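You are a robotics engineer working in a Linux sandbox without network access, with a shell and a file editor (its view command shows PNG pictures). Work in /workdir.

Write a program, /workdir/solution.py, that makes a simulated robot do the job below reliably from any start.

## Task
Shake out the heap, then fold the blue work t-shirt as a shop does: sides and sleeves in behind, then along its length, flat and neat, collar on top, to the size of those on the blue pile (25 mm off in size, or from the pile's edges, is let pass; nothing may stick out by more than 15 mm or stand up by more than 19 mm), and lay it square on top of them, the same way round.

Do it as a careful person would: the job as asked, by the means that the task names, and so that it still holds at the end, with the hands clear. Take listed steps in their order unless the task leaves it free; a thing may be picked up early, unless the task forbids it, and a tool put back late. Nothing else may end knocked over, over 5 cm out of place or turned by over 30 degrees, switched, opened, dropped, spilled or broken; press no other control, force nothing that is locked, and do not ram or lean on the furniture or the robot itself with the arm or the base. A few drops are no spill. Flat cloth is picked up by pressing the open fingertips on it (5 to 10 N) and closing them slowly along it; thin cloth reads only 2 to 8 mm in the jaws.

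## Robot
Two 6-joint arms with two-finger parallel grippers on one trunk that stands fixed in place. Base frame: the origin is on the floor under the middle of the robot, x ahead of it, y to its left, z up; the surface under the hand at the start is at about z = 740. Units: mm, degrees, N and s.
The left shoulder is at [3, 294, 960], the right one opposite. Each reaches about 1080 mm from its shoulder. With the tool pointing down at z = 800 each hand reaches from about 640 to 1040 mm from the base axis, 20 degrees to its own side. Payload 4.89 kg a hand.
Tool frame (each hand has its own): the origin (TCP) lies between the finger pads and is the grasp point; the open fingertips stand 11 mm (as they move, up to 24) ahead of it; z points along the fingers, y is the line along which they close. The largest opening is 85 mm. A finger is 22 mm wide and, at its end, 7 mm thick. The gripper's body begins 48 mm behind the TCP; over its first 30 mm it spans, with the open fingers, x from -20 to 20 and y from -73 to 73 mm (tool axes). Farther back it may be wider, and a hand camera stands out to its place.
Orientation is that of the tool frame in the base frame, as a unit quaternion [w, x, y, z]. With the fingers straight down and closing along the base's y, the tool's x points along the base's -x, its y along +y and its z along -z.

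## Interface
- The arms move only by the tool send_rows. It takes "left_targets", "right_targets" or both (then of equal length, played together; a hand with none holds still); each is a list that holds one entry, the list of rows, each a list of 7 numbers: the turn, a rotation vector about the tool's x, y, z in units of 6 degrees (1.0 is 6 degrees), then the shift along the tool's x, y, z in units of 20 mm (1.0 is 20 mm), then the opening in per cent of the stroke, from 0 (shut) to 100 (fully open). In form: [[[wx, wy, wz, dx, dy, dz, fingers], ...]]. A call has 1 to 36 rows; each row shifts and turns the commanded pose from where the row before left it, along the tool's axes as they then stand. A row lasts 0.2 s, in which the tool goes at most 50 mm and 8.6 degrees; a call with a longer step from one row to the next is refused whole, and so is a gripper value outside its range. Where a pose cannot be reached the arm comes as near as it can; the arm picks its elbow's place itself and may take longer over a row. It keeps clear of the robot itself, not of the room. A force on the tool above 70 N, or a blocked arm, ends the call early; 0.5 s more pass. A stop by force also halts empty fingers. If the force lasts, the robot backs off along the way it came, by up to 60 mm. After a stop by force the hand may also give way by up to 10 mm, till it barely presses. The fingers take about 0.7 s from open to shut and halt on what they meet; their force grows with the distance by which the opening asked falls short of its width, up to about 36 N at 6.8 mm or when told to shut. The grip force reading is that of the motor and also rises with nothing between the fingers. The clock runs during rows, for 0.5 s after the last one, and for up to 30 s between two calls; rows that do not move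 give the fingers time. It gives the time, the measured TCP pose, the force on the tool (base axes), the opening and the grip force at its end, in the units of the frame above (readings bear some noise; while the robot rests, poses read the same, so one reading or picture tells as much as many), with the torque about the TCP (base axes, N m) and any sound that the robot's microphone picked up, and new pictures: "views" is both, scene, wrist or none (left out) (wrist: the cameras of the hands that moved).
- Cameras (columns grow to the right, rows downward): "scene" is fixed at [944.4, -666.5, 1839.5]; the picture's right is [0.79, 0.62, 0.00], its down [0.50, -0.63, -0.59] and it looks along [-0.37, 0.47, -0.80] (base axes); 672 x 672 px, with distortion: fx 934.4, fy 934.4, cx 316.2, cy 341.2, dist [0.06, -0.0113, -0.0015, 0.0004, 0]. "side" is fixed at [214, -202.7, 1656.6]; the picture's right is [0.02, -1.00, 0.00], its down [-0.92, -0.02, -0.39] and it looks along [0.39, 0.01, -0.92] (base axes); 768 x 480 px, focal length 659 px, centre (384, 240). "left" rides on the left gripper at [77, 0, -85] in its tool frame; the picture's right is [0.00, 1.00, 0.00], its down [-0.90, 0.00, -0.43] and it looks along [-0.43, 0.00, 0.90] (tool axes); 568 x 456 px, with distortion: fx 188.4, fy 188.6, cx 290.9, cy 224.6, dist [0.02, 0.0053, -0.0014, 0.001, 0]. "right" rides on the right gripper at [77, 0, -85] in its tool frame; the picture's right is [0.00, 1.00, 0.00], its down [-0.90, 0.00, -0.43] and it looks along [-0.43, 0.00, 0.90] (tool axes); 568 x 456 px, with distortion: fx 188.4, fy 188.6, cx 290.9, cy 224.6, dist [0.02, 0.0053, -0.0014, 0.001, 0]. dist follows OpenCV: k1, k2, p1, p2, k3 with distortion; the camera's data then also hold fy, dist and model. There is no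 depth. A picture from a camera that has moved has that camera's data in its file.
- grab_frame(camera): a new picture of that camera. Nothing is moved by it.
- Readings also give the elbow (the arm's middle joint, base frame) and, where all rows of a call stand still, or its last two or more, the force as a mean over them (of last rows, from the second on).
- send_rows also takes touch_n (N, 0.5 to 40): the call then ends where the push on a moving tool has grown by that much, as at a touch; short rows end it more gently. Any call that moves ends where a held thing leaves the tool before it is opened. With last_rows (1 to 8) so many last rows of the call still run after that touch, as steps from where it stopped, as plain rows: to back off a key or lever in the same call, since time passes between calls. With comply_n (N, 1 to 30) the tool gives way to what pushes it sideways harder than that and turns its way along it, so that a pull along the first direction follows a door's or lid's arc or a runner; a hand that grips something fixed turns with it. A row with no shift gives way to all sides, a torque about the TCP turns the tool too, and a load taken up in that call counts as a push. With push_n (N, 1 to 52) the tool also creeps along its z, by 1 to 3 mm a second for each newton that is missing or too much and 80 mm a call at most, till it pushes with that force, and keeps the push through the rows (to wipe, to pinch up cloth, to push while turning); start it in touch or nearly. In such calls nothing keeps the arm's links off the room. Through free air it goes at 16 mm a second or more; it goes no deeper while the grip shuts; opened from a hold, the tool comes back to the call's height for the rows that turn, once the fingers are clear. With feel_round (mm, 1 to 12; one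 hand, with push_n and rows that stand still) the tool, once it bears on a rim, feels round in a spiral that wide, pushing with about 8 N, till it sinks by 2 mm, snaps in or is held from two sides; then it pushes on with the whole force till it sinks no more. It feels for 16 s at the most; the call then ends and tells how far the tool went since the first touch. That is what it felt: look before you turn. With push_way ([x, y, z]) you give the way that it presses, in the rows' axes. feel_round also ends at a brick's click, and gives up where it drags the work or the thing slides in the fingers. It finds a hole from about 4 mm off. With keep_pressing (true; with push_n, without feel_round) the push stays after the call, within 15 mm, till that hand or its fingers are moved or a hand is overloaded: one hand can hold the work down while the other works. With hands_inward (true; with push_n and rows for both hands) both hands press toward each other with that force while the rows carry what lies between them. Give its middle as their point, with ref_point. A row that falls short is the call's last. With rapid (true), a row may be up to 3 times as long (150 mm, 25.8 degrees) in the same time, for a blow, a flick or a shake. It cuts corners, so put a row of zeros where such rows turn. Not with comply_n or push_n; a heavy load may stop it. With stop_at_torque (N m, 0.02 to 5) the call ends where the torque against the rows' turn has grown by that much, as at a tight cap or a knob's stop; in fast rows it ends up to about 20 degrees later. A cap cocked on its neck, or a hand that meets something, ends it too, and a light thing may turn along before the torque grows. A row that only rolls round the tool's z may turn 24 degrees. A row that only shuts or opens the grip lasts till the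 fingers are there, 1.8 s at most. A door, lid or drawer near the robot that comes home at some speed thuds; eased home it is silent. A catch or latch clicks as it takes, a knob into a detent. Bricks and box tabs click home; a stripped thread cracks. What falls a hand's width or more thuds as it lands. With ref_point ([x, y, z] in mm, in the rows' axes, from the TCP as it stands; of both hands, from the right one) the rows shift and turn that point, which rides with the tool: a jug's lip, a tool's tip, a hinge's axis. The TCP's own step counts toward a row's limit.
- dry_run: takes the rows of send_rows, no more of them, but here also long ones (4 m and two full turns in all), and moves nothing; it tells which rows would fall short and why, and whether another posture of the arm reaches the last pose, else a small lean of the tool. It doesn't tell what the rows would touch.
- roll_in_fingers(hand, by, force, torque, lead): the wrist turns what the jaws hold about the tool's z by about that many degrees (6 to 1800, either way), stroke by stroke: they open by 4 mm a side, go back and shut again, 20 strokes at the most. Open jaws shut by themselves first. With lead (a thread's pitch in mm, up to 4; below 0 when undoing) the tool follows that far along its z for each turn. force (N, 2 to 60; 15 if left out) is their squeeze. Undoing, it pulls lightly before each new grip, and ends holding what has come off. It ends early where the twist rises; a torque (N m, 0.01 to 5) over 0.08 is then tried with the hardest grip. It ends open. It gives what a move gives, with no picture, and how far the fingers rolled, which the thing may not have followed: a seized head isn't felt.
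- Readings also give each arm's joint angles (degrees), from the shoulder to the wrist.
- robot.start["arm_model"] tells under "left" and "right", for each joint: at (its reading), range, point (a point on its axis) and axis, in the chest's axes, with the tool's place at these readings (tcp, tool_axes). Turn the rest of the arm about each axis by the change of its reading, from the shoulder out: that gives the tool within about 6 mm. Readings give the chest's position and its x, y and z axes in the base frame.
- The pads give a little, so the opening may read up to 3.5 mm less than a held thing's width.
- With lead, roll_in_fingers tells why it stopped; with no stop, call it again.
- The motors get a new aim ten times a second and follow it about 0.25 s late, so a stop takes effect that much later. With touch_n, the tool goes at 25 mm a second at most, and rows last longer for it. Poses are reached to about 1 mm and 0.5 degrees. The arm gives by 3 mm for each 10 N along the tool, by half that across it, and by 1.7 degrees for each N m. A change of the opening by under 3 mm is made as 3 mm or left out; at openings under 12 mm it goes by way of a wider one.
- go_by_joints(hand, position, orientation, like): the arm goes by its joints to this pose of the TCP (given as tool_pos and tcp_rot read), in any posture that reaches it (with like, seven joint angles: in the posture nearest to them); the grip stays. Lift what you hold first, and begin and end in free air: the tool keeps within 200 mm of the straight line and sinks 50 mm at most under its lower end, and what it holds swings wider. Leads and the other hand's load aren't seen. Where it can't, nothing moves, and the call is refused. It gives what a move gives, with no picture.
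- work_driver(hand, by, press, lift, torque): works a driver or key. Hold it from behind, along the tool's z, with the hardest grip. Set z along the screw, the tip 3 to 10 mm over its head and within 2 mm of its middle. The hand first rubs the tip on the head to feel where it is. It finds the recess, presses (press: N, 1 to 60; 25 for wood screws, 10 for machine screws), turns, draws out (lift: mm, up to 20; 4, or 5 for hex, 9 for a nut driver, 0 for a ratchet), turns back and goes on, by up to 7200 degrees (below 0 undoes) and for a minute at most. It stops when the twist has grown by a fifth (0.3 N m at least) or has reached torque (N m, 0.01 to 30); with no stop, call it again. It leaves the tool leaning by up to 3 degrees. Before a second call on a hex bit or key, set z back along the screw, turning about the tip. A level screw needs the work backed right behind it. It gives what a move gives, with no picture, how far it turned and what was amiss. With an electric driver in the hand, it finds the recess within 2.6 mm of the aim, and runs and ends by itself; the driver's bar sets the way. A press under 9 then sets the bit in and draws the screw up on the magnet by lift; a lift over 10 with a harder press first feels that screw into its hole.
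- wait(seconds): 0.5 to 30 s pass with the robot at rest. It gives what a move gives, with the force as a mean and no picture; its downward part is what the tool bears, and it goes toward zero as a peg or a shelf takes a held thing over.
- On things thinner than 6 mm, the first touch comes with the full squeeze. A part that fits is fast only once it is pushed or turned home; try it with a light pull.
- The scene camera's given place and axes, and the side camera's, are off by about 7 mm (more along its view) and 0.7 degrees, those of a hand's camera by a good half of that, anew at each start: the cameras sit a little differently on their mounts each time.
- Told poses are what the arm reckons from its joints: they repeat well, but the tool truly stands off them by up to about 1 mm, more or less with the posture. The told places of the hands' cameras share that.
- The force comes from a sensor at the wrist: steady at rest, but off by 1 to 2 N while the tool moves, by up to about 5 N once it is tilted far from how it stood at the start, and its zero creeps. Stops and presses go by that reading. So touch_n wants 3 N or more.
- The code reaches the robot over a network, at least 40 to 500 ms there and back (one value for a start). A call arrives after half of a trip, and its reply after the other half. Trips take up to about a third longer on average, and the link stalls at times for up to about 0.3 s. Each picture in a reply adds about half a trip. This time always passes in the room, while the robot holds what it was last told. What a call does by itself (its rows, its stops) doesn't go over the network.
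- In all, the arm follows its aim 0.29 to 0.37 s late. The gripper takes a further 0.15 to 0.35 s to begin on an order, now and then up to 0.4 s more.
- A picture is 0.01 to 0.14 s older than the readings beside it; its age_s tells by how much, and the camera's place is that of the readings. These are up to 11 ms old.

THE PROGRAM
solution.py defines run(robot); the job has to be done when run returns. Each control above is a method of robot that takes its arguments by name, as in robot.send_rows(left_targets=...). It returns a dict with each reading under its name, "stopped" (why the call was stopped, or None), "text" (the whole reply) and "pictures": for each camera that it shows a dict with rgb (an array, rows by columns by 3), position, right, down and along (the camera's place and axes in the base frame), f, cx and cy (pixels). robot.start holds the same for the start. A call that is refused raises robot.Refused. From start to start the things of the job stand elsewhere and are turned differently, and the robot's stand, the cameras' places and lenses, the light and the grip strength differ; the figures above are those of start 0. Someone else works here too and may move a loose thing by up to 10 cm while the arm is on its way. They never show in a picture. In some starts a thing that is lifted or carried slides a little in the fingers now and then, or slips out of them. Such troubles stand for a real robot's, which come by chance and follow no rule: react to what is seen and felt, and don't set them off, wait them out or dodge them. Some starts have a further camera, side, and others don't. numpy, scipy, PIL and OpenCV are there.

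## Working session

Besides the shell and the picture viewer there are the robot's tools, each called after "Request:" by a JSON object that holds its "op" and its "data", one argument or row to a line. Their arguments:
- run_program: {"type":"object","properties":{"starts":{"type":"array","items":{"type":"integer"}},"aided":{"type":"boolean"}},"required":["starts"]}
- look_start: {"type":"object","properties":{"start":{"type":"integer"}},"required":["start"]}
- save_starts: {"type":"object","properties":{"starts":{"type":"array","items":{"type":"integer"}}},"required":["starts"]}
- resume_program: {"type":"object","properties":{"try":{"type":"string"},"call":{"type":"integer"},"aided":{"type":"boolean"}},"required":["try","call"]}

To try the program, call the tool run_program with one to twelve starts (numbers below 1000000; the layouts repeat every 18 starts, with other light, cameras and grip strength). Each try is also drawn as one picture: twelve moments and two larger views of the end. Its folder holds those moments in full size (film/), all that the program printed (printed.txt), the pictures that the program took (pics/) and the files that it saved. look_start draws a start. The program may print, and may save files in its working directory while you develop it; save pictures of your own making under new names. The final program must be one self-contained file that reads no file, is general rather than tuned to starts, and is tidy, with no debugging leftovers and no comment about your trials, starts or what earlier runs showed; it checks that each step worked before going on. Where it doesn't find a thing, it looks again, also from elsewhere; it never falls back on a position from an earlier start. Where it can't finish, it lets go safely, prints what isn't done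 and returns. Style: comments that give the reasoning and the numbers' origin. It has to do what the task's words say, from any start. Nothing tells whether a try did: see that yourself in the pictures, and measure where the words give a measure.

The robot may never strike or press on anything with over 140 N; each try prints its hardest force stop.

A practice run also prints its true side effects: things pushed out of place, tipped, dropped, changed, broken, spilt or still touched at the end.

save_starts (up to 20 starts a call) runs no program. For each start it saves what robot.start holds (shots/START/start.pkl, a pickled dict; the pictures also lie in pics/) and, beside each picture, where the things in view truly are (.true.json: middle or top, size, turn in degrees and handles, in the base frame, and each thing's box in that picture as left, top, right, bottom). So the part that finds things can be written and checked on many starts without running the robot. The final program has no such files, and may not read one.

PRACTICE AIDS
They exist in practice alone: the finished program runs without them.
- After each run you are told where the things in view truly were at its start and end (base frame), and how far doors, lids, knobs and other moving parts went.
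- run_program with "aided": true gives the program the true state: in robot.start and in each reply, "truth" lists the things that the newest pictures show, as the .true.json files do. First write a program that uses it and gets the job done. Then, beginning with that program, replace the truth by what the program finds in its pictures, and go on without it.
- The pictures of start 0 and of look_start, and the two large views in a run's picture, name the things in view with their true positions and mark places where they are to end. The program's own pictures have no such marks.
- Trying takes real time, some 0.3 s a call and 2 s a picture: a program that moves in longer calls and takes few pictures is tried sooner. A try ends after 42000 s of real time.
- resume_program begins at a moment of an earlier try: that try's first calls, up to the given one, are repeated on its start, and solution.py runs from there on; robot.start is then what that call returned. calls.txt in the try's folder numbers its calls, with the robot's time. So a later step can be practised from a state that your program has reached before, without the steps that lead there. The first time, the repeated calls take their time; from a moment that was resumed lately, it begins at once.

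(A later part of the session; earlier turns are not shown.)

```bash
cd /workdir; ls; wc -l src/*.py; cat src/d_job.py
```

```text
__pycache__
build.py
dev.py
ed.py
fake.py
geo.py
kin.py
leans.py
lib.py
mont.py
pics
queue
runs
shots
solution.py
src
src_023
src_024
src_034
src_038
start0
v
vt.py
  326 src/a_motion.py
  115 src/b_vision.py
  200 src/c_find.py
  520 src/d_job.py
   18 src/variants.py
  104 src/z_dev.py
 1283 total


# ---------------------------------------------------------------- handling cloth

PINCH = 44.0        # opening for a pinch: it gathers a pleat that holds, and takes little of the shirt's width
DEEP_PINCH = 64.0   # lower plies slide less than the top one; from this opening all four rise into the jaws
PRESS = 8.0         # N, within the 5 to 10 that flat cloth calls for
LENS, LENS_DOWN = V([77.0, 0.0, -85.0 - HOLD]), V([-0.90, 0.0, -0.43])      # a hand camera in its tool's axes
INSET = 20.0        # a pinch this far from an edge is safely on the cloth, and the rim is too short to flop over


class Handler:
    """Looks at the table, pinches cloth and carries it."""

    def __init__(self, robot):
        self.robot, self.arms = robot, Arms(robot)
        self.pile, self.table, self.cloth, self.holding = None, None, None, set()
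        self.span, self.twist = 0.0, {}
        self.covered = False         # whether the shirt may lie on the pile

    def spot(self, x, y):
        """A place on the table, from its near left corner."""
        return self.arms.corner + V([x, y])

    def go(self, *legs, **options):
        stopped = self.arms.move(*legs, **options)["stopped"]
        # Cloth reads 2 mm or more in the jaws, empty jaws under 1 mm.
        for hand in sorted(self.holding):
            if self.arms.width(hand) < 1.0:
                raise Trouble(f"the cloth slipped out of the {hand} hand")
        if stopped and "touch_n" not in options:
            raise Trouble(stopped)

    def views(self, hands=HANDS, height=3.0):
        return [View(self.arms.last["pictures"][hand], own_outline(self.arms, hand), height) for hand in hands]

    def lookout(self, hand, x, y):
        """From here a camera sees the table from 245 mm nearer to 420 mm farther, clear of its own fingers.

        Where the arm does not reach so far, the hand stays back and leans more.
        """
        ways = [dict(p=at(self.spot(x - 11 * more, y), 526), axes=posture(0, 10 + more, 0), open=50) for more in (0, 5, 10)]
        return next((way for way in ways if self.arms.cost(hand, way["p"], way["axes"][None])[0] < 2), ways[-1])

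    def find_room(self):
        """The start pictures show the table's left edge; a look from higher up then shows all of it."""
        self.arms.corner = V([160.0, find_table(self.views(height=0))[1]])
        self.go(dict(left=self.lookout("left", 240, -300), right=self.lookout("right", 240, -800)), look=True)
        self.arms.corner = find_table(self.views(height=0))
        self.table = polygon(self.spot(0, 0) + V([[-30, 0], [DEPTH, 0], [DEPTH, -WIDTH], [-30, -WIDTH]]))

    def overview(self, shift=0):
        """Both cameras look at the whole table: checks the pile's place and gives the cloth that lies beside it."""
        lookouts = dict(left=self.lookout("left", 219 + shift, -250), right=self.lookout("right", 219 + shift, -830))
        self.go(lookouts, look=True)
        pile = not self.covered and find_pile(Cloth(self.views(["right"], PILE_RIM), self.table), self.pile)
        # From here the pile's corners are seen to 20 mm; from close by to 12, even where the shirt touches it.
        if pile and pile.apart(self.pile) > 20:
            pile = self.measure(pile)
            self.pile = pile if pile.apart(self.pile) > 12 else self.pile
            self.go(lookouts, look=True)
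        if self.pile is None:
            raise Trouble("the blue pile is not to be seen")
        return self.loose_cloth(HANDS, needed=not self.covered)

    def look_down(self, pile, height):
        """Two looks from straight above; with half a turn between them, the camera's errors cancel in the mean."""
        for roll in (90, -90):
            axes = posture(heading(pile.axis) + roll)
            self.go(dict(right=dict(p=at(pile.centre, 420) - axes @ LENS, axes=axes, open=85)), look=True)
            yield Cloth(self.views(["right"], height), self.table)

    def measure(self, pile):
        rects = [find_pile(cloth, pile) for cloth in self.look_down(pile, PILE_RIM)]
        if not all(rects):
            return pile
        a, b = rects
        return Rect((a.centre + b.centre) / 2, a.axis + b.axis, (a.length + b.length) / 2, (a.width + b.width) / 2)

    def loose_cloth(self, hands, needed=True):
        self.cloth = Cloth(self.views(hands), self.table, self.pile)
        # Even the heap covers twice as much.
        if self.cloth.area > 15000:
            return self.cloth
        if needed:
            raise Trouble("too little of the shirt is to be seen")
        return None

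    def grip_axes(self, grips, turns):
        """Tool axes for pinches {hand: (point, roll)}: fingertips level, and as upright as reach allows."""
        turn, lean = V([(turn, lean) for turn in turns for lean in range(-36, 37, 6)]).T
        ways = {}
        for hand, (point, wanted) in grips.items():
            roll = wanted + turn
            axes = posture(roll, lean, roll)
            fingers = np.minimum(*[self.pile.beyond(point + s * 30 * axes[:, :2, 1]) for s in (-1, 1)])
            ways[hand] = at(point, 3), axes, (1.5 * (lean / 12) ** 2 + (wrap(roll) / 90) ** 2 + (wrap(turn, 180) / 45) ** 2
                                              + (np.maximum(25 - fingers, 0) / 8) ** 2)
        return {hand: ways[hand][1][i] for hand, i in self.arms.easiest(ways).items()}

    def over(self, points, axes, height, opening=PINCH):
        """A leg that puts the open fingertips so high over points; of a leaning pad, 22 mm wide, the lower corner."""
        return {hand: dict(p=at(point, height + 9 * np.hypot(*axes[hand][:2, 2]))
                           + (HOLD - finger_reach(opening)) * axes[hand][:, 2], axes=axes[hand], open=opening)
                for hand, point in points.items()}

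    def hover(self, grips, sights, turns=(0,)):
        """Brings the hands near their pinches, with the given places in sight; gives their axes and what each sees."""
        axes = self.grip_axes(grips, turns)
        leg = self.over({hand: grip[0] for hand, grip in grips.items()}, axes, 85)
        shifts = V([(x, y, z) for x in (-40, 0, 40) for y in (-40, 0, 40) for z in (0, 35, 80)])
        ways = {}
        for hand in grips:
            places = leg[hand]["p"] + shifts
            lens = places + axes[hand] @ LENS
            # The fingers begin just below the picture's middle, so the places are to lie 25 mm above it.
            below = ((V([at(sight, 0) for sight in sights[hand]]) - lens[:, None]) @ axes[hand] @ LENS_DOWN).max(1)
            ways[hand] = (places, np.tile(axes[hand], (len(shifts), 1, 1)),
                          (np.maximum(below + 25, 0) / 8) ** 2 + (shifts ** 2).sum(1) / 70 ** 2)
        self.go({hand: dict(leg[hand], p=ways[hand][0][i]) for hand, i in self.arms.easiest(ways).items()}, look=True)
        return axes, {hand: Cloth(self.views([hand]), self.table, self.pile, self.cloth) for hand in grips}

    def pinch(self, points, axes, height=4.0, opening=PINCH):
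        """Presses the open fingertips on the cloth and closes them slowly along it."""
        legs = [self.over(points, axes, h, opening) for h in (60, height + 10, height)]
        self.go(*legs)
        for hand in points:
            if np.linalg.norm((self.arms.pos(hand) - legs[-1][hand]["p"])[:2]) > 15:
                raise Trouble(f"the {hand} hand does not reach its place")
        # The tool goes no deeper once the grip shuts, so the push is built up first.
        # Rows that only close would each wait for the fingers; 1 mm to and fro keeps the closing even.
        count = 2 * round(opening / 22)
        steps = [(1.0, 0)] * 4 + [(1 - i / count, (-1) ** i) for i in range(1, count + 1)] + [(0, 0)]
        self.arms.send(points, [[0, 0, 0, shift / 20, 0, 0, part * opening / 0.85] for part, shift in steps], push_n=PRESS)
        # The fingers rub on the table and shut fully only when the push is taken off: the arm has given by 3 mm.
        self.arms.send(points, [[0, 0, 0, 0, 0, -1.5 / 20, 0]] * 2 + [[0] * 7])
        self.holding |= set(points)
        for hand in points:
            if self.arms.width(hand) < 1.0:
                raise Trouble(f"the {hand} hand caught no cloth")
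        middle, angle, self.span = self.grip_line()
        self.twist = {hand: wrap(roll_of(self.arms.axes(hand)) - angle) for hand in HANDS}

    def pinch_tips(self, tips):
        """Pinches ends of the cloth {hand: (end, way out)}, after a second look from close by."""
        axes, close = self.hover({hand: (end - INSET * out, heading(out) + 90) for hand, (end, out) in tips.items()},
                                 {hand: [end, end - INSET * out] for hand, (end, out) in tips.items()},
                                 turns=[half + turn for half in (0, 180) for turn in (0, -22, 22, -45, 45)])
        points = {}
        for hand, (end, out) in tips.items():
            seen, way = close[hand].tip_near(end, out)
            if np.linalg.norm(seen - end) > 45:
                raise Trouble("the cloth is no longer where it was seen")
            points[hand] = seen - INSET * unit(out + way)
        self.pinch(points, axes)

    def grip_line(self):
        """The middle between the hands, the heading from the right one to the left one, and their distance."""
        left, right = self.arms.pos("left"), self.arms.pos("right")
        return (left + right)[:2] / 2, heading(left - right), float(np.linalg.norm(left - right))

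    def line(self, middle, height, angle=90.0, **leg):
        """A leg with both hands on a level line, each keeping its roll to the cloth and its fingers off the pile."""
        for hand, side in zip(HANDS, (1, -1)):
            point = middle + side * self.span / 2 * towards(angle)
            floor = PILE_TOP + 6 if self.pile.beyond(point) < 15 else 0
            leg[hand] = dict(p=at(point, max(height, floor)), roll=wrap(self.twist[hand] + angle))
        return leg

    def stretch(self, most):
        """Draws the hands apart till the cloth between them pulls with 3 N."""
        middle, angle, span = self.grip_line()
        step = np.append(towards(angle), 0) * max(most - span, 4) / 2
        self.go({hand: dict(p=self.arms.pos(hand) + side * step, axes=self.arms.axes(hand))
                 for hand, side in zip(HANDS, (1, -1))}, touch_n=3)
        self.span = self.grip_line()[2]

    def release(self, hands, *legs, opening=26, way=(0, 0), then=None, look=False):
        """After some last legs: opens a little, draws the fingers out of the cloth, also along a level way, and rises."""
        self.holding -= set(hands)
        back = {hand: (legs[-1][hand]["p"] if legs else self.arms.pos(hand)) + np.append(way, 0) for hand in hands}
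        stiff = legs[-1].get("stiff", 0) if legs else 0
        # Opened wide at once, the inner finger would push a ridge into the cloth. Leaning fingers leave along their length.
        self.go(*legs, dict(rows=2 * bool(legs), stiff=stiff),
                dict({hand: dict(open=opening) for hand in hands}, rows=4, stiff=stiff),
                dict({hand: dict(p=back[hand] + 38 * UP, axes="keep") for hand in hands}, step=20, stiff=stiff + 38),
                {hand: dict(p=back[hand] + 110 * UP, open=45) for hand in hands}, then or dict(rows=0), look=look)

    def shake(self, leg):
        """Goes to a leg's places and flicks the hands up and down about them, twice."""
        def stroke(way):
            return dict({hand: dict(leg[hand], p=leg[hand]["p"] + way * V([35, 0, 40])) for hand in leg}, step=130)
        # Rapid rows cut corners unless a row of rest lies between them.
        self.go(leg, *[part for way in (1, -1, 1, -1) for part in (stroke(way), dict(rows=1))], leg, rapid=True)

    def put_down(self, hands):
        """Shakes what these hands hold and draws it onto the free part of the table, to trail away from the robot."""
        lanes = dict(left=-200, right=-480 if len(hands) == 2 else -340)
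        aside = dict(left=self.lookout("left", 240, -120), right=self.lookout("right", 219, -900))

        def above(x, more, height):
            return {hand: dict(p=at(self.spot(x, lanes[hand] - more), height), roll=0) for hand in hands}
        self.holding = set()
        self.go({hand: dict(p=self.arms.pos(hand) + 60 * UP) for hand in hands}, dict(aside, **above(330, 200, 600)))
        self.shake(above(330, 200, 600))
        self.go(above(480, 140, 500), above(90, 80, 60))
        self.release(hands)

    def let_go(self):
        """After trouble: opens the hands, and first lays down what still hangs from them; True if there was any."""
        held = [hand for hand in self.holding if self.arms.width(hand) >= 1.0 and self.arms.pos(hand)[2] > TOP + 120]
        low = [hand for hand in HANDS if hand not in held and self.arms.pos(hand)[2] < TOP + 120]
        self.holding = set()
        if low:
            self.release(low)
        if held:
            self.put_down(held)
        return bool(held)


# ---------------------------------------------------------------- the job

ROUNDS = 18         # the job takes five looks; the others are for steps that have to be repeated
FOLD_AT = 120.0     # the last fold runs this far beyond the print's middle, which gives the pile's length
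STIFF = 16.0        # the strip's eight plies stand this far out of the jaws before they bend
LANDING = 210.0     # hanging this far beyond the pile's middle, the shoulders come to lie on its far edge


class Job(Handler):

    def __init__(self, robot):
        super().__init__(robot)
        self.best_end, self.tried = None, []     # the heading of a good end to begin with; ends that did not serve

    def first_grip(self, cloth):
        """The end to lift the shirt by: one that the left hand reaches, and that has not failed before."""
        score = lobe_score(cloth) if self.best_end is None else cloth.points @ towards(self.best_end)
        self.best_end = None
        for _ in range(8):
            end, out = cloth.tip(score - sum(1000 * (np.linalg.norm(cloth.points - p, axis=1) < 70) for p in self.tried))
            self.tried.append(end)
            if self.arms.effort("left", at(end, 6)) < 15:
                return end, out
        raise Trouble("no end of the shirt is within reach")

    def spread(self, cloth):
        """Finds the two sleeves, shakes the shirt out by them and lays it down with the hem away from the robot.

        Hanging from a sleeve, the lowest part is the other sleeve or the far corner of the hem. Held by that as
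        well and laid down, either the hem lies open or the other sleeve sticks out ahead, near the right hand.
        """
        self.pinch_tips(dict(left=self.first_grip(cloth)))
< truncated lines 284-300 >
...k
        # If the hem is not open, a sleeve to begin with anew sticks out ahead.
        self.best_end = None if find_hem(cloth) else 10
        self.release(["left"])

    def shake_and_lay(self):
        middle, high = self.spot(310, -500), 616
        # The pinches are at least as far apart along the cloth as they are now.
        self.span, self.twist = self.grip_line()[2] - 20, dict(left=-90, right=-90)
        self.go(dict(right=dict(p=at(self.arms.pos("right"), 80))), self.line(middle, high))
        self.stretch(770)
        self.span -= 30
        self.shake(self.line(middle, high))
        self.span += 24
        y = -self.span / 2
        self.go(*[self.line(self.spot(x, y - aside), height) for x, aside, height in ((590, 190, 556), (320, 145, 276), (85, 100, 40))])
        self.release(["right"], then=dict(right=self.lookout("right", 340, -520)), look=True)

    def flat_place(self):
        """Where the neck is to lie and the heading of the hem from it, so that both hands reach the hem."""
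        def effort(place):
            body = Rect(place[0] + LENGTH / 2 * towards(place[1]), -towards(place[1]), LENGTH, HEM)
            hem = [("left", -HEM / 2), ("right", HEM / 2), ("right", STRIP / 2)]
            total = sum(self.arms.effort(hand, at(body.point(INSET - LENGTH / 2, aside), 6)) for hand, aside in hem)
            # For the side folds the left hand has to get under the right arm.
            (near, radii, _), (far, _, _) = [arm_shape(hand, at(body.point(side * 300, STRIP / 2), 60), posture(place[1])[None])
                                             for hand, side in zip(HANDS, (1, -1))]
            usual = np.linalg.norm(place[0] - self.spot(50, -370 - 2 * place[1]))
            return total + crowding(arms_gap(near, far[0], radii))[0] + (place[1] / 8) ** 2 + (usual / 30) ** 2
        # The shirt has to hang in front of the robot's beam, which ends at x = 165.
        return min(((self.spot(x, y - 2 * angle), angle) for x in range(0, 121, 15) for y in (-370, -340)
                    for angle in range(0, -21, -5) if self.spot(x, 0)[0] > 275 or x == 120), key=effort)

    def lay_flat(self, hem):
        """Hangs the shirt from the hem's corners and lays it down collar first, which draws it smooth."""
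        ahead = -across(unit(hem[0] - hem[1]))
        self.pinch_tips({hand: (end, unit(ahead + side * across(ahead))) for hand, end, side in zip(HANDS, hem, (1, -1))})
        middle, angle, _ = self.grip_line()
        neck, way = self.flat_place()
        start = max(-90, 235 - neck[0])

        def above(along, height):
            return self.line(neck + along * towards(way), height, way + 90)
        self.go(self.line(middle - 20 * ahead, 96, angle), above(start + 100, 676), above(start, 676))
        self.stretch(HEM)
        # Let go under that pull, a corner would spring back and flip over.
        self.span -= 12
        self.go(above(10, 616), above(LENGTH - 65, 46), above(LENGTH - 25, 6))
        self.release(HANDS)

    def fold_sides(self, body):
        """Lifts the shirt by its right fold line, so that this side hangs behind, and lays it down in an S.

        The left side lands first, on the way out; the way back lays the chest over it and the right side under it.
        """
        # The fold rolls outward of the pinches.
        line, right = STRIP / 2 - 6, across(body.axis)
        ends = dict(left=(body.point(LENGTH / 2 - 20, line), body.axis), right=(body.point(-LENGTH / 2, line), -body.axis))
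        axes, close = self.hover({hand: (end - INSET * out, heading(-body.axis)) for hand, (end, out) in ends.items()},
                                 {hand: [end, end + 10 * out] for hand, (end, out) in ends.items()})
        # From close by, the collar's points (68 mm from the middle) and the side seam show where the line runs.
        collar = V([close["left"].tip_near(place, body.axis)[0] for place in body.point(LENGTH / 2 + 10, V([-68, 68]))])
        seam = line + close["right"].edge(body.point(V([50, 80, 110]) - LENGTH / 2, line), right, 160)
        off = dict(left=body.local(collar)[:, 1].mean(), right=np.median(seam) - HEM / 2)
        points = {}
        for hand, (end, out) in ends.items():
            end = end + (off[hand] if abs(off[hand]) < 30 else 0) * right
            gap = close[hand].edge(end - 55 * out, out, 110)[0] - 55
            if not abs(gap) < 45:
                raise Trouble("the shirt's edge is not where it was seen")
            points[hand] = end + (gap - INSET) * out
        self.pinch(points, axes, 3.0)
        middle, angle, span = self.grip_line()
        angle %= 360
        # The pinches draw some cloth in, and 12 mm more make the line taut.
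        self.span = span + 12
        # The hem is to end 12 mm short of the pile, with the left hand still over the table.
        left = self.pile.corners()[:, 1].max() + 12 + INSET + self.span - self.arms.corner[1]
        end = self.spot(70, np.clip(left, -80, -20) - self.span / 2)
        inward = -across(body.axis)
        # At the turn the chest hangs straight over the left fold; 495 mm of cloth hang from the hands in all.
        turn, low = STRIP + 10, STRIP
        hang = end + (turn + low - 495, 0)
        centre = middle + STRIP / 2 * inward

        def lifted(point, height, part, **leg):
            return self.line(point, height, angle + part * (90 - angle), **leg)

        def laid(ahead, height, **leg):
            return self.line(end + (ahead, 0), height, **leg)
        self.go(lifted(middle, 36, 0, step=20), lifted(middle + 60 * inward + 30 * body.axis, 156, 0.09, step=30),
                lifted(centre + 0.22 * (hang - centre), 306, 0.33, step=35),
                lifted(centre + 0.65 * (hang - centre), 456, 0.67, step=35), lifted(hang, 526, 1, step=25), dict(rows=4))
        self.go(self.line(hang, 490, step=20), laid(turn, low, step=30), laid(turn - 50, low - 15, step=25),
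                laid(20, 30, step=30), laid(0, 6, step=15))
        self.release(HANDS, way=(-20, 0))

    def fold_length(self, strip):
        """Lifts the strip by its fold line, so that the hem's end hangs behind, and lays both halves on the pile."""
        along = LENGTH / 2 - PRINT - FOLD_AT
        outs = dict(left=across(strip.axis), right=-across(strip.axis))
        places = strip.point(along + np.linspace(-30, 30, 7))
        reach = V([np.median(self.cloth.edge(places, out, 200)) for out in outs.values()])
        if np.isnan(reach).any():
            reach = np.full(2, strip.width / 2)
        edges = {hand: strip.point(along) + far * outs[hand] for hand, far in zip(HANDS, reach)}
        # So far in, the jaws also take the folded-in side, and the rim outside them is too short to droop.
        inset = 56 + 0.15 * (reach.sum() - 270)
        axes, close = self.hover({hand: (edges[hand] - inset * out, heading(strip.axis) - 90) for hand, out in outs.items()},
                                 {hand: [edges[hand]] for hand in HANDS})
        for hand, out in outs.items():
            off = np.median(close[hand].edge(edges[hand] - 50 * out + np.outer([-15, 0, 15], strip.axis), out, 90)) - 50
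            if not abs(off) < 25:
                raise Trouble("the strip is no longer where it was seen")
            edges[hand] = edges[hand] + off * out
        points = {hand: edges[hand] - inset * out for hand, out in outs.items()}
        self.pinch(points, axes, 6.0, DEEP_PINCH)
        # The chest and the back alone read 3.5 mm; with the folded-in side they read 5 to 8.
        for _ in range(2):
            thin = [hand for hand in HANDS if self.arms.width(hand) < 4.8]
            if thin:
                self.holding -= set(thin)
                points.update({hand: points[hand] + 10 * outs[hand] for hand in thin})
                self.go(dict({hand: dict(open=DEEP_PINCH) for hand in thin}, rows=3))
                self.pinch({hand: points[hand] for hand in thin}, axes, 6.0, DEEP_PINCH + 8)
        self.span += 3
        self.lay_on_pile()

    def lay_on_pile(self):
        """Lands both ends at the pile's far edge and draws the fold toward the near one, as it comes down."""
        middle, angle, _ = self.grip_line()
        angle %= 360
        square = heading(self.pile.axis) + 90

        def lifted(point, height, part, **leg):
            return self.line(point, height, angle + part * (square - angle), stiff=STIFF * (height > 100), **leg)

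        def laid(along, height, **leg):
            return self.line(self.pile.point(along), PILE_TOP + height, square, stiff=STIFF, **leg)
        hang = self.pile.point(LANDING - 10)
        self.go(lifted(middle, 40, 0, step=20), lifted(middle, 230, 0, step=35),
                lifted(middle + 0.15 * (hang - middle), 420, 0.28, step=35),
                lifted(middle + 0.78 * (hang - middle), 430, 0.8, step=35),
                laid(LANDING, 372, step=20), dict(rows=3, stiff=STIFF))
        self.covered = True
        # The hands sink as far as they go back, so the cloth is neither dragged nor pushed together.
        self.release(HANDS, laid(LANDING, 338, step=15), laid(LANDING - 35, 305, step=20), laid(17, 173, step=30),
                     laid(-108, 58, step=30), laid(-150, 27, step=15), opening=16, way=-20 * self.pile.axis)

    def pile_in_reach(self):
        """Whether the left hand can hold the shirt over the pile's far end."""
        place = at(self.pile.point(LANDING, 80), PILE_TOP + 372)
        return arm_shape("left", place, posture(-90, *LEANS.T))[2].max() > 0

    def nudge_pile(self):
        """Draws the pile's far left corner a little toward the robot, which turns its far end to the left hand."""
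        axes = posture(heading(self.pile.axis))
        start, end = [self.pile.point(self.pile.length / 2 + ahead, 112 + aside) for ahead, aside in ((50, 0), (-30, 35))]
        ways = [dict(right=dict(p=at(point, height), axes=axes, open=0), step=step)
                for point, height, step in ((start, 110, 46), (start, 5, 20), (end, 5, 8), (end + 25 * self.pile.axis, 5, 20),
                                            (end + 25 * self.pile.axis, 110, 30))]
        self.go(dict(left=self.lookout("left", 219, -150)), *ways)

    def flaws(self):
        """What is wrong with the shirt on the pile, seen from above and from the side."""
        pile, found = self.pile, []
        park = dict(left=self.lookout("left", 219, -200), right=self.lookout("right", 219, -900))
        cloths = list(self.look_down(pile, PILE_TOP + 14))
        centres = [cloth.print_centre(cloth.mask) for cloth in cloths]
        extents = np.mean([np.percentile(pile.local(cloth.points), (0, 100), axis=0) for cloth in cloths], 0)
        # With its collar, a shirt on the pile measures 372 by 286 mm. Neatly laid, the print lies 60 mm behind the middle.
        if any(centre is None for centre in centres) or (abs(pile.local(np.mean(centres, 0)) - (-60, 0)) > 36).any():
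            found.append("it does not lie square on the pile")
        elif (abs(extents - (9, 0)) - (186, 143)).max() > 25:
            found.append("it sticks out beyond the pile")
        # Leant by 78 degrees, a hand has its camera below it, level with the top of the shirt.
        ways = [(hand, dict(p=at(pile.centre - 290 * towards(way), 135), axes=posture(way, 78, way), open=85))
                for hand in HANDS for way in range(-100, -79, 5)]
        hand, way = min(ways, key=lambda option: self.arms.pair_costs(
            {hand: (pose["p"], pose["axes"][None], 0) for hand, pose in dict(park, **dict([option])).items()}))
        above = {hand: dict(way, p=way["p"] + 120 * UP)}
        self.go({OTHER[hand]: park[OTHER[hand]]}, above, {hand: way}, look=True)
        peak = peak_height(self.arms.last["pictures"][hand], pile)
        self.go(above, park)
        # A folded shirt is 20 mm thick and may stand up by 19 more; this look is good to 7 mm.
        if not 15 < peak < 20 + 19 + 7:
            found.append("it does not lie flat on the pile")
        return found

    def take_off(self, misses):
        """Takes the shirt back by a corner of its fold; a sleeve then hangs lowest and is the end to begin with."""
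        point = self.pile.point(-135 + 50 * misses, 90 - 30 * misses)
        self.pinch(dict(right=point), self.grip_axes(dict(right=(point, heading(self.pile.axis) - 90)), (0, 45, 90)),
                   PILE_TOP + 22)
        self.put_down(["right"])
        self.best_end = 0

    def next_step(self, cloth, afresh):
        """Does what the state of the loose shirt calls for, or begins afresh."""
        # Lying flat it covers 0.95 of its length times its width, with the shoulders still folded over under 0.8.
        flat = cloth.area > 0.85 * LENGTH * HEM
        for step, find, likely in ((self.fold_length, find_strip, True), (self.fold_sides, find_flat, flat),
                                   (self.lay_flat, find_hem, not flat)):
            found = likely and not afresh and find(cloth)
            if found:
                return step(found)
        if flat:
            # If it lies on its face, beginning with the sleeve on the right turns it over.
            self.best_end = -125 if cloth.print_centre(cloth.mask) is None else 105
        return self.spread(cloth)

    def work(self):
        """Looks and acts in turn, so that each look checks the step before it. Gives what is left undone."""
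        failures, nudges, attempts = 0, 0, 0
        undone = ["the shirt is not folded"]
        for rounds_left in range(ROUNDS, 0, -1):
            try:
                if self.table is None:
                    self.find_room()
                if failures and self.let_go():
                    self.best_end = 180
                # After trouble the next look is from another place.
                cloth = self.overview((0, 60, -60)[failures % 3])
                if cloth is None:
                    undone = self.flaws()
                    # Folding anew takes up to seven rounds.
                    if not undone or attempts or rounds_left < 8:
                        return undone
                    print(f"Folding it anew: {'; '.join(undone)}.")
                    self.take_off(min(failures, 2))
                    attempts += 1
                    undone = ["the shirt is not folded"]
                elif nudges < 2 and not self.covered and not self.pile_in_reach():
                    nudges += 1
                    self.nudge_pile()
                else:
                    self.next_step(cloth, failures >= 2)
                failures = 0
            except Trouble as trouble:
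                print(f"Trying again: {trouble}.")
                failures += 1
        return undone


def run(robot):
    job = Job(robot)
    undone = job.work()
    try:
        job.let_go()
    except Trouble as trouble:
        undone.append(f"the hands may not be clear ({trouble})")
    print(f"Not done: {'; '.join(undone)}." if undone else "The shirt lies folded on the pile.")
```

```bash
cd /workdir; cat src/a_motion.py
```

```text
from collections import namedtuple

import cv2
import numpy as np
from scipy import ndimage, optimize
from scipy.spatial import distance
from scipy.spatial.transform import Rotation

V = np.array
HANDS = ("left", "right")
OTHER = {"left": "right", "right": "left"}
UP = V([0.0, 0.0, 1.0])
SHOULDER = {"left": V([60.0, 420.0, 960.0]), "right": V([60.0, -420.0, 960.0])}   # where the first two axes cross
TOP = 740.0                      # height of the table, from the robot's description
DEPTH, WIDTH = 820.0, 1142.0     # the table, measured in rectified pictures
HOLD = 24.0                      # pinched cloth leaves the shut fingertips so far ahead of the TCP; positions mean this point


class Trouble(Exception):
    """A step did not work; the caller may try again."""


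def unit(v):
    v = V(v, float)
    return v / max(np.linalg.norm(v), 1e-9)


def heading(v):
    return float(np.degrees(np.arctan2(v[1], v[0])))


def towards(deg):
    return V([np.cos(np.radians(deg)), np.sin(np.radians(deg))])


def wrap(deg, period=360.0):
    return (deg + period / 2) % period - period / 2


def at(xy, height):
    """The point so high over a place on the table."""
    return V([xy[0], xy[1], TOP + height])


# ---------------------------------------------------------------- arms and room

def posture(roll=0.0, lean=0.0, azimuth=0.0):
    """Tool axes: pointing down, rolled about the vertical, then leant toward an azimuth."""
    e = np.stack(np.broadcast_arrays(azimuth, -V(lean), V(roll) - azimuth), -1)
    return Rotation.from_euler("ZYZ", e, degrees=True).as_matrix() @ np.diag([-1.0, 1.0, -1.0])


def roll_of(axes):
    q = Rotation.from_matrix(axes @ np.diag([-1.0, 1.0, -1.0])).as_quat()
    return wrap(float(np.degrees(2 * np.arctan2(q[2], q[3]))))


def bearing(hand, p):
    return heading(p - SHOULDER[hand])


def arm_shape(hand, p, axes):
    """Balls that cover the arm (n x m x 3, radii m) and its margin to the joint limits, for n tool poses.

    Link lengths come from robot.start["arm_model"]; the elbow is up, as at the start.
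    """
    s = 1 if hand == "left" else -1
    base = SHOULDER[hand]
    x, y, z = axes[:, :, 0], axes[:, :, 1], axes[:, :, 2]
    p = p - HOLD * z
    w3 = p - 242 * z
    d = w3 - base
    r = np.hypot(d[:, 0], d[:, 1])
    a = np.arctan2(d[:, 1], d[:, 0]) + s * np.arcsin(134 / np.maximum(r, 135))
    out = np.stack([np.cos(a), np.sin(a), 0 * a], 1)
    inward = s * np.stack([np.sin(a), -np.cos(a), 0 * a], 1)
    zr, zi = (z * out).sum(1), (z * inward).sum(1)
    n = np.maximum(np.hypot(zr, z[:, 2]), 1e-6)
    link = (zr[:, None] * UP - z[:, 2:] * out) / n[:, None]
    w2 = w3 - 100 * link
    w1 = w2 - 127 * inward
    er, eu = ((w1 - base) * out).sum(1), w1[:, 2] - base[2]
    reach = np.hypot(er, eu)
    q3 = np.arccos(np.clip((reach ** 2 - 425 ** 2 - 392 ** 2) / (2 * 425 * 392), -1, 1))
    q2 = np.arctan2(er, eu) - np.arctan2(392 * np.sin(q3), 425 + 392 * np.cos(q3))
    q4 = np.degrees(q2 + q3 + np.arctan2(link[:, 2], (link * out).sum(1)))
    q5 = np.degrees(np.arctan2(n, zi))
    q6 = np.degrees(np.arctan2((np.cross(link, x) * z).sum(1), -(link * x).sum(1)))
    elbow = base + 425 * (np.sin(q2)[:, None] * out + np.cos(q2)[:, None] * UP) + 7 * inward
    parts = [(base + 138 * inward,) * 2 + (87, 1), (base + 138 * inward, elbow + 131 * inward, 72, 5),
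             (elbow, elbow, 64, 1), (elbow, w1, 46, 7),
             (w1 - 18 * inward, w2, 50, 3), (w2 - 15 * link, w3, 48, 3), (w3 - 15 * z, p - 105 * z, 46, 4),
             (p - 55 * z - 45 * y, p - 55 * z + 45 * y, 27, 3), (p + 77 * x - 90 * z,) * 2 + (26, 1),
             (p + 8 * z,) * 2 + (16, 1)]
    balls = np.stack([u + (w - u) * t for u, w, _, k in parts for t in np.linspace(0, 1, k)], 1)
    radii = V([float(rad) for _, _, rad, k in parts for _ in range(k)])
    # A degree from a limit counts as 3 mm; the wrist also stays 20 degrees off its straight (singular) pose.
    margin = np.min([2 * (815 - reach), r - 198, 3 * (163 - np.degrees(q3)), 3 * (q5 - 20), 3 * (162 - q5),
                     3 * (170 - abs(q6)), 3 * (q4 + 20), 3 * (250 - q4)], 0)
    return balls, radii, margin


# Keep-out boxes from the table's near left corner (x ahead, y left, z from the floor), triangulated with
# the hand cameras: back wall, right wall, the rack on the left, the wall shelf, its two brackets, and the
# motorbike that stands on a lift behind the left elbow.
ROOM = V([[[DEPTH, -3000, 0], [3000, 3000, 3000]], [[-3000, -3000, 0], [3000, -WIDTH, 3000]],
          [[360, 8, 0], [900, 900, 1780]], [[588, -1050, 1455], [900, -95, 2300]],
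          [[680, -241, 1320], [900, -211, 1460]], [[680, -935, 1320], [900, -905, 1460]],
          [[-1200, 70, 1100], [-420, 2500, 1900]]], float)


def room_gap(balls, radii, corner):
    q = balls - V([corner[0], corner[1], 0.0])
    gap = np.min([np.linalg.norm(np.maximum(np.maximum(lo - q, q - hi), 0), axis=2) for lo, hi in ROOM], 0)
    # All but the fingertips stay off the table; its height is known well, so 20 mm of the margin are waived.
    over = balls[:, :-1, 2] - radii[:-1] - TOP + 20
    return np.minimum((gap - radii).min(1), over.min(1))


def arms_gap(a, b, radii):
    """Least distance between each of the shapes a and the one shape b; both are known well, so 20 mm are added."""
    gaps = distance.cdist(b, a.reshape(-1, 3)) - radii[:, None]
    return (gaps.min(0).reshape(len(a), -1) - radii).min(1) + 20


def crowding(gap):
    """Cost of a clearance: none from 45 mm on, steep below 15 mm."""
    return (np.maximum(45 - gap, 0) / 15) ** 2 + 3 * np.maximum(15 - gap, 0)


LEANS = V([(0, 0)] + [(t, a) for t in range(12, 97, 12) for a in range(-180, 180, 45 if t < 20 else 20)], float)
Pose = namedtuple("Pose", "p axes opening leg")


def finger_reach(opening):
    """How far the fingertips stand ahead of the TCP: 11 mm open, 24 mm shut, on the arc of their linkage."""
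    return float(np.interp(opening, [0, 25, 40, 60, 75, 85], [24, 24, 22.8, 19, 14.5, 11]))


class Arms:
    """Moves both hands along straight legs and leans the tools so that the arms clear the room."""

    def __init__(self, robot):
        self.robot, self.last = robot, robot.start
        self.opening = {h: 0.0 if self.width(h) < 12 else min(self.width(h), 85.0) for h in HANDS}
        self.corner = None

    def pos(self, hand):
        return self.last[hand + "_tool_pos"] + HOLD * self.axes(hand)[:, 2]

    def axes(self, hand):
        return Rotation.from_quat(np.roll(self.last[hand + "_tcp_rot"], -1)).as_matrix()

    def force(self, hand):
        return V(self.last[hand + "_force"], float)

    def width(self, hand):
        return self.last[hand + "_gripper_width"]

    def cost(self, hand, p, axes):
        balls, radii, margin = arm_shape(hand, p, axes)
        return crowding(room_gap(balls, radii, self.corner)) + crowding(margin)

    def effort(self, hand, p):
        """How hard a point is to reach with a lean that still allows a pinch."""
        leans = LEANS[LEANS[:, 0] <= 36]
        return float((self.cost(hand, p, posture(0, *leans.T)) + (leans[:, 0] / 15) ** 2).min())

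    def pair_costs(self, ways):
        """For poses {hand: (places, axes, costs)}, the cost of each left one with each right one."""
        ways = {**{hand: (self.pos(hand), self.axes(hand)[None], 0) for hand in HANDS}, **ways}
        own = [cost + self.cost(hand, p, axes) for hand, (p, axes, cost) in ways.items()]
        (left, radii, _), (right, _, _) = [arm_shape(hand, *way[:2]) for hand, way in ways.items()]
        return own[0][:, None] + own[1] + crowding(V([arms_gap(right, balls, radii) for balls in left]))

    def easiest(self, ways):
        """The numbers of the poses that best clear the room and each other."""
        costs = self.pair_costs(ways)
        return {hand: i for hand, i in zip(HANDS, np.unravel_index(costs.argmin(), costs.shape)) if hand in ways}

    def _knots(self, legs, piece):
        """Cuts the legs into pieces, at whose ends the lean can be chosen."""
        now = {h: dict(p=self.pos(h), roll=roll_of(self.axes(h)), axes=self.axes(h), open=self.opening[h])
               for h in HANDS}
        knots = [dict(now)]
        for number, leg in enumerate(legs):
            end = {}
            for h in HANDS:
                way = leg.get(h, {})
                axes = way.get("axes", None if "p" in way or "roll" in way else "keep")
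                roll = roll_of(axes) if isinstance(axes, np.ndarray) else way.get("roll", now[h]["roll"])
                end[h] = dict(p=V(way.get("p", now[h]["p"]), float), roll=roll, axes=axes,
                              open=way.get("open", now[h]["open"]))
            # The last joint cannot pass half a turn from the way the arm points.
            rolls = {h: [bearing(h, w["p"]) + wrap(w["roll"] - bearing(h, w["p"])) for w in (now[h], end[h])]
                     for h in HANDS}
            n = 1 + int(max(max(np.linalg.norm(end[h]["p"] - now[h]["p"]) / piece, np.ptp(rolls[h]) / 60) for h in HANDS))
            for i in range(1, n + 1):
                # A row may be 50 mm long.
                knot = dict(leg=number, step=leg.get("step", 46.0), rows=leg.get("rows", 1) / n, stiff=leg.get("stiff", 0))
                for h in HANDS:
                    a, b = now[h], end[h]
                    free = i < n and not isinstance(b["axes"], str)
                    knot[h] = dict(b, p=a["p"] + (b["p"] - a["p"]) * i / n, axes=None if free else b["axes"],
                                   roll=np.interp(i, (0, n), rolls[h]))
                knots.append(knot)
            now = end
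        return knots

    @staticmethod
    def _choices(before, way, last, stiff):
        """The tool axes that a hand may have at a knot, and the cost of turning from each of the last ones to each."""
        if isinstance(way["axes"], str):
            return last, np.where(np.eye(len(last)), 0, np.inf)
        axes = posture(way["roll"], *LEANS.T) if way["axes"] is None else way["axes"][None]
        trace = last.reshape(-1, 9) @ axes.reshape(-1, 9).T
        turn = np.degrees(np.arccos(np.clip((trace - 1) / 2, -1, 1)))
        easy = 14 + np.linalg.norm(way["p"] - before["p"]) / 8
        # Stiff cloth bends over a fingertip, but it buckles if the pads turn in its plane.
        aslant = axes[:, :2, 2] @ towards(way["roll"]) if stiff else 0
        return axes, (turn / easy) ** 2 + 3.5 * (1 + axes[:, 2, 2]) + 45 * aslant ** 2

    def _lean(self, knots):
        """The cheapest chain of tool axes for both hands over the knots: clear, upright and without quick turns."""
        options, total, back = [[knots[0][h]["axes"][None] for h in HANDS]], np.zeros((1, 1)), []
        for before, knot in zip(knots, knots[1:]):
            axes, turns = zip(*[self._choices(before[h], knot[h], last, knot["stiff"])
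                                for h, last in zip(HANDS, options[-1])])
            by_right = total[:, :, None] + turns[1]
            by_left = by_right.min(1)[:, None] + turns[0][:, :, None]
            total = by_left.min(0) + self.pair_costs({h: (knot[h]["p"], a, 0) for h, a in zip(HANDS, axes)})
            options.append(axes)
            back.append((by_left.argmin(0), by_right.argmin(1)))
        picks = [np.unravel_index(total.argmin(), total.shape)]
        for from_left, from_right in back[::-1]:
            left = from_left[picks[0]]
            picks.insert(0, (left, from_right[left, picks[0][1]]))
        return {h: [axes[i][pick[i]] for axes, pick in zip(options, picks)] for i, h in enumerate(HANDS)}

    def _track(self, legs, turn, piece):
        """The pose of each row for the hands that move, and the least clearance to the room, the limits and each other."""
        knots = self._knots(legs, piece)
        moving = [h for h in HANDS if any(h in leg for leg in legs)]
        chain = self._lean(knots)
        track = {h: [] for h in HANDS}
        for i, (a, b) in enumerate(zip(knots, knots[1:])):
            for h in HANDS:
                # A lean toward the cloth's faces must not shift the place where stiff cloth bends down.
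                face = np.append(towards(b[h]["roll"] + 90), 0)
                b[h]["p"] = b[h]["p"] - b["stiff"] * (chain[h][i + 1][:, 2] @ face) * face
            spin = {h: Rotation.from_matrix(chain[h][i].T @ chain[h][i + 1]).as_rotvec() for h in HANDS}
            n = int(np.ceil(max([b["rows"]] + [np.linalg.norm(b[h]["p"] - a[h]["p"]) / b["step"] for h in HANDS]
                                + [np.degrees(np.linalg.norm(spin[h])) / turn for h in HANDS])))
            for h in HANDS:
                track[h] += [Pose(a[h]["p"] + (b[h]["p"] - a[h]["p"]) * k / n,
                                  chain[h][i] @ Rotation.from_rotvec(spin[h] * k / n).as_matrix(), b[h]["open"], b["leg"])
                             for k in range(1, n + 1)]
        shapes = {h: arm_shape(h, V([pose.p for pose in track[h]]), V([pose.axes for pose in track[h]])) for h in HANDS}
        radii = shapes["left"][1]
        gaps = dict(room=min(room_gap(shapes[h][0], radii, self.corner).min() for h in moving),
                    limits=min(shapes[h][2].min() for h in moving),
                    arms=min(arms_gap(a[None], b, radii)[0] for a, b in zip(shapes["left"][0], shapes["right"][0])))
        return {h: track[h] for h in moving}, gaps

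    def plan(self, legs, turn):
        """Where the way is tight, shorter pieces keep the arms from cutting corners."""
        plans = []
        for piece in (140, 70, 40):
            plans.append(self._track(legs, turn, piece))
            # The robot stops its arms at a gap of about 12 mm.
            if plans[-1][1]["arms"] > 22 and min(plans[-1][1].values()) > 12:
                break
        return max(plans, key=lambda plan: min(plan[1].values()))

    def move(self, *legs, look=False, retries=2, **options):
        """Plans some legs and goes along them; with look, the last call brings the hands' pictures.

        For each hand a leg may give p, roll or axes, and open (mm). It may also give step (mm a row), rows (at
        least so many) and stiff (how many mm the held cloth stands out straight before it bends).
        """
        # A row may turn 8.6 degrees, a rapid one three times as much.
        track, gaps = self.plan(legs, 16.0 if options.get("rapid") else 8.3)
        now = [arm_shape(h, self.pos(h), self.axes(h)[None]) for h in track]
        # An arm that already stands too near may still move away.
        if gaps["room"] < min([3] + [room_gap(balls, radii, self.corner)[0] - 1 for balls, radii, _ in now]):
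            raise Trouble("no way that is clear of the furniture")
        if min(gaps["limits"], gaps["arms"]) < -40:
            raise Trouble("no way that the arms can go")
        steps = next(iter(track.values()))
        for first in range(0, len(steps), 36):
            call = {h + "_targets": [self._rows(h, poses, first)] for h, poses in track.items()}
            if look and first + 36 >= len(steps):
                call["views"] = "wrist"
            self._call({**call, **options})
            if self.last["stopped"]:
                break
            # A row that falls short ends its call; what is left is then planned anew.
            off = np.max([[np.linalg.norm(self.pos(h) - pose.p) for pose in poses[first:first + 36]]
                          for h, poses in track.items()], 0)
            if off[-1] > 25:
                if not retries:
                    raise Trouble("an arm falls short of its aim")
                return self.move(*legs[steps[first + off.argmin()].leg:], look=look, retries=retries - 1, **options)
        return self.last

    def _rows(self, hand, poses, first):
        """One call's rows, each a step in the tool's axes, in units of 6 degrees, 20 mm and per cent of 85 mm."""
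        p, axes = poses[first - 1][:2] if first else (self.pos(hand), self.axes(hand))
        rows = []
        for pose in poses[first:first + 36]:
            spin = Rotation.from_matrix(axes.T @ pose.axes).as_rotvec(degrees=True)
            shift = axes.T @ (pose.p - p - HOLD * (pose.axes - axes)[:, 2])
            rows.append([float(v) for v in (*spin / 6, *shift / 20, pose.opening / 0.85)])
            p, axes, self.opening[hand] = pose[:3]
        return rows

    def send(self, hands, rows, **options):
        """The same rows, as they are, for some hands."""
        self._call({**{hand + "_targets": [rows] for hand in hands}, **options})
        self.opening.update({hand: rows[-1][6] * 0.85 for hand in hands})

    def _call(self, call):
        try:
            self.last = self.robot.send_rows(**call)
        except self.robot.Refused as refusal:
            raise Trouble(f"a move was refused ({refusal})")
```

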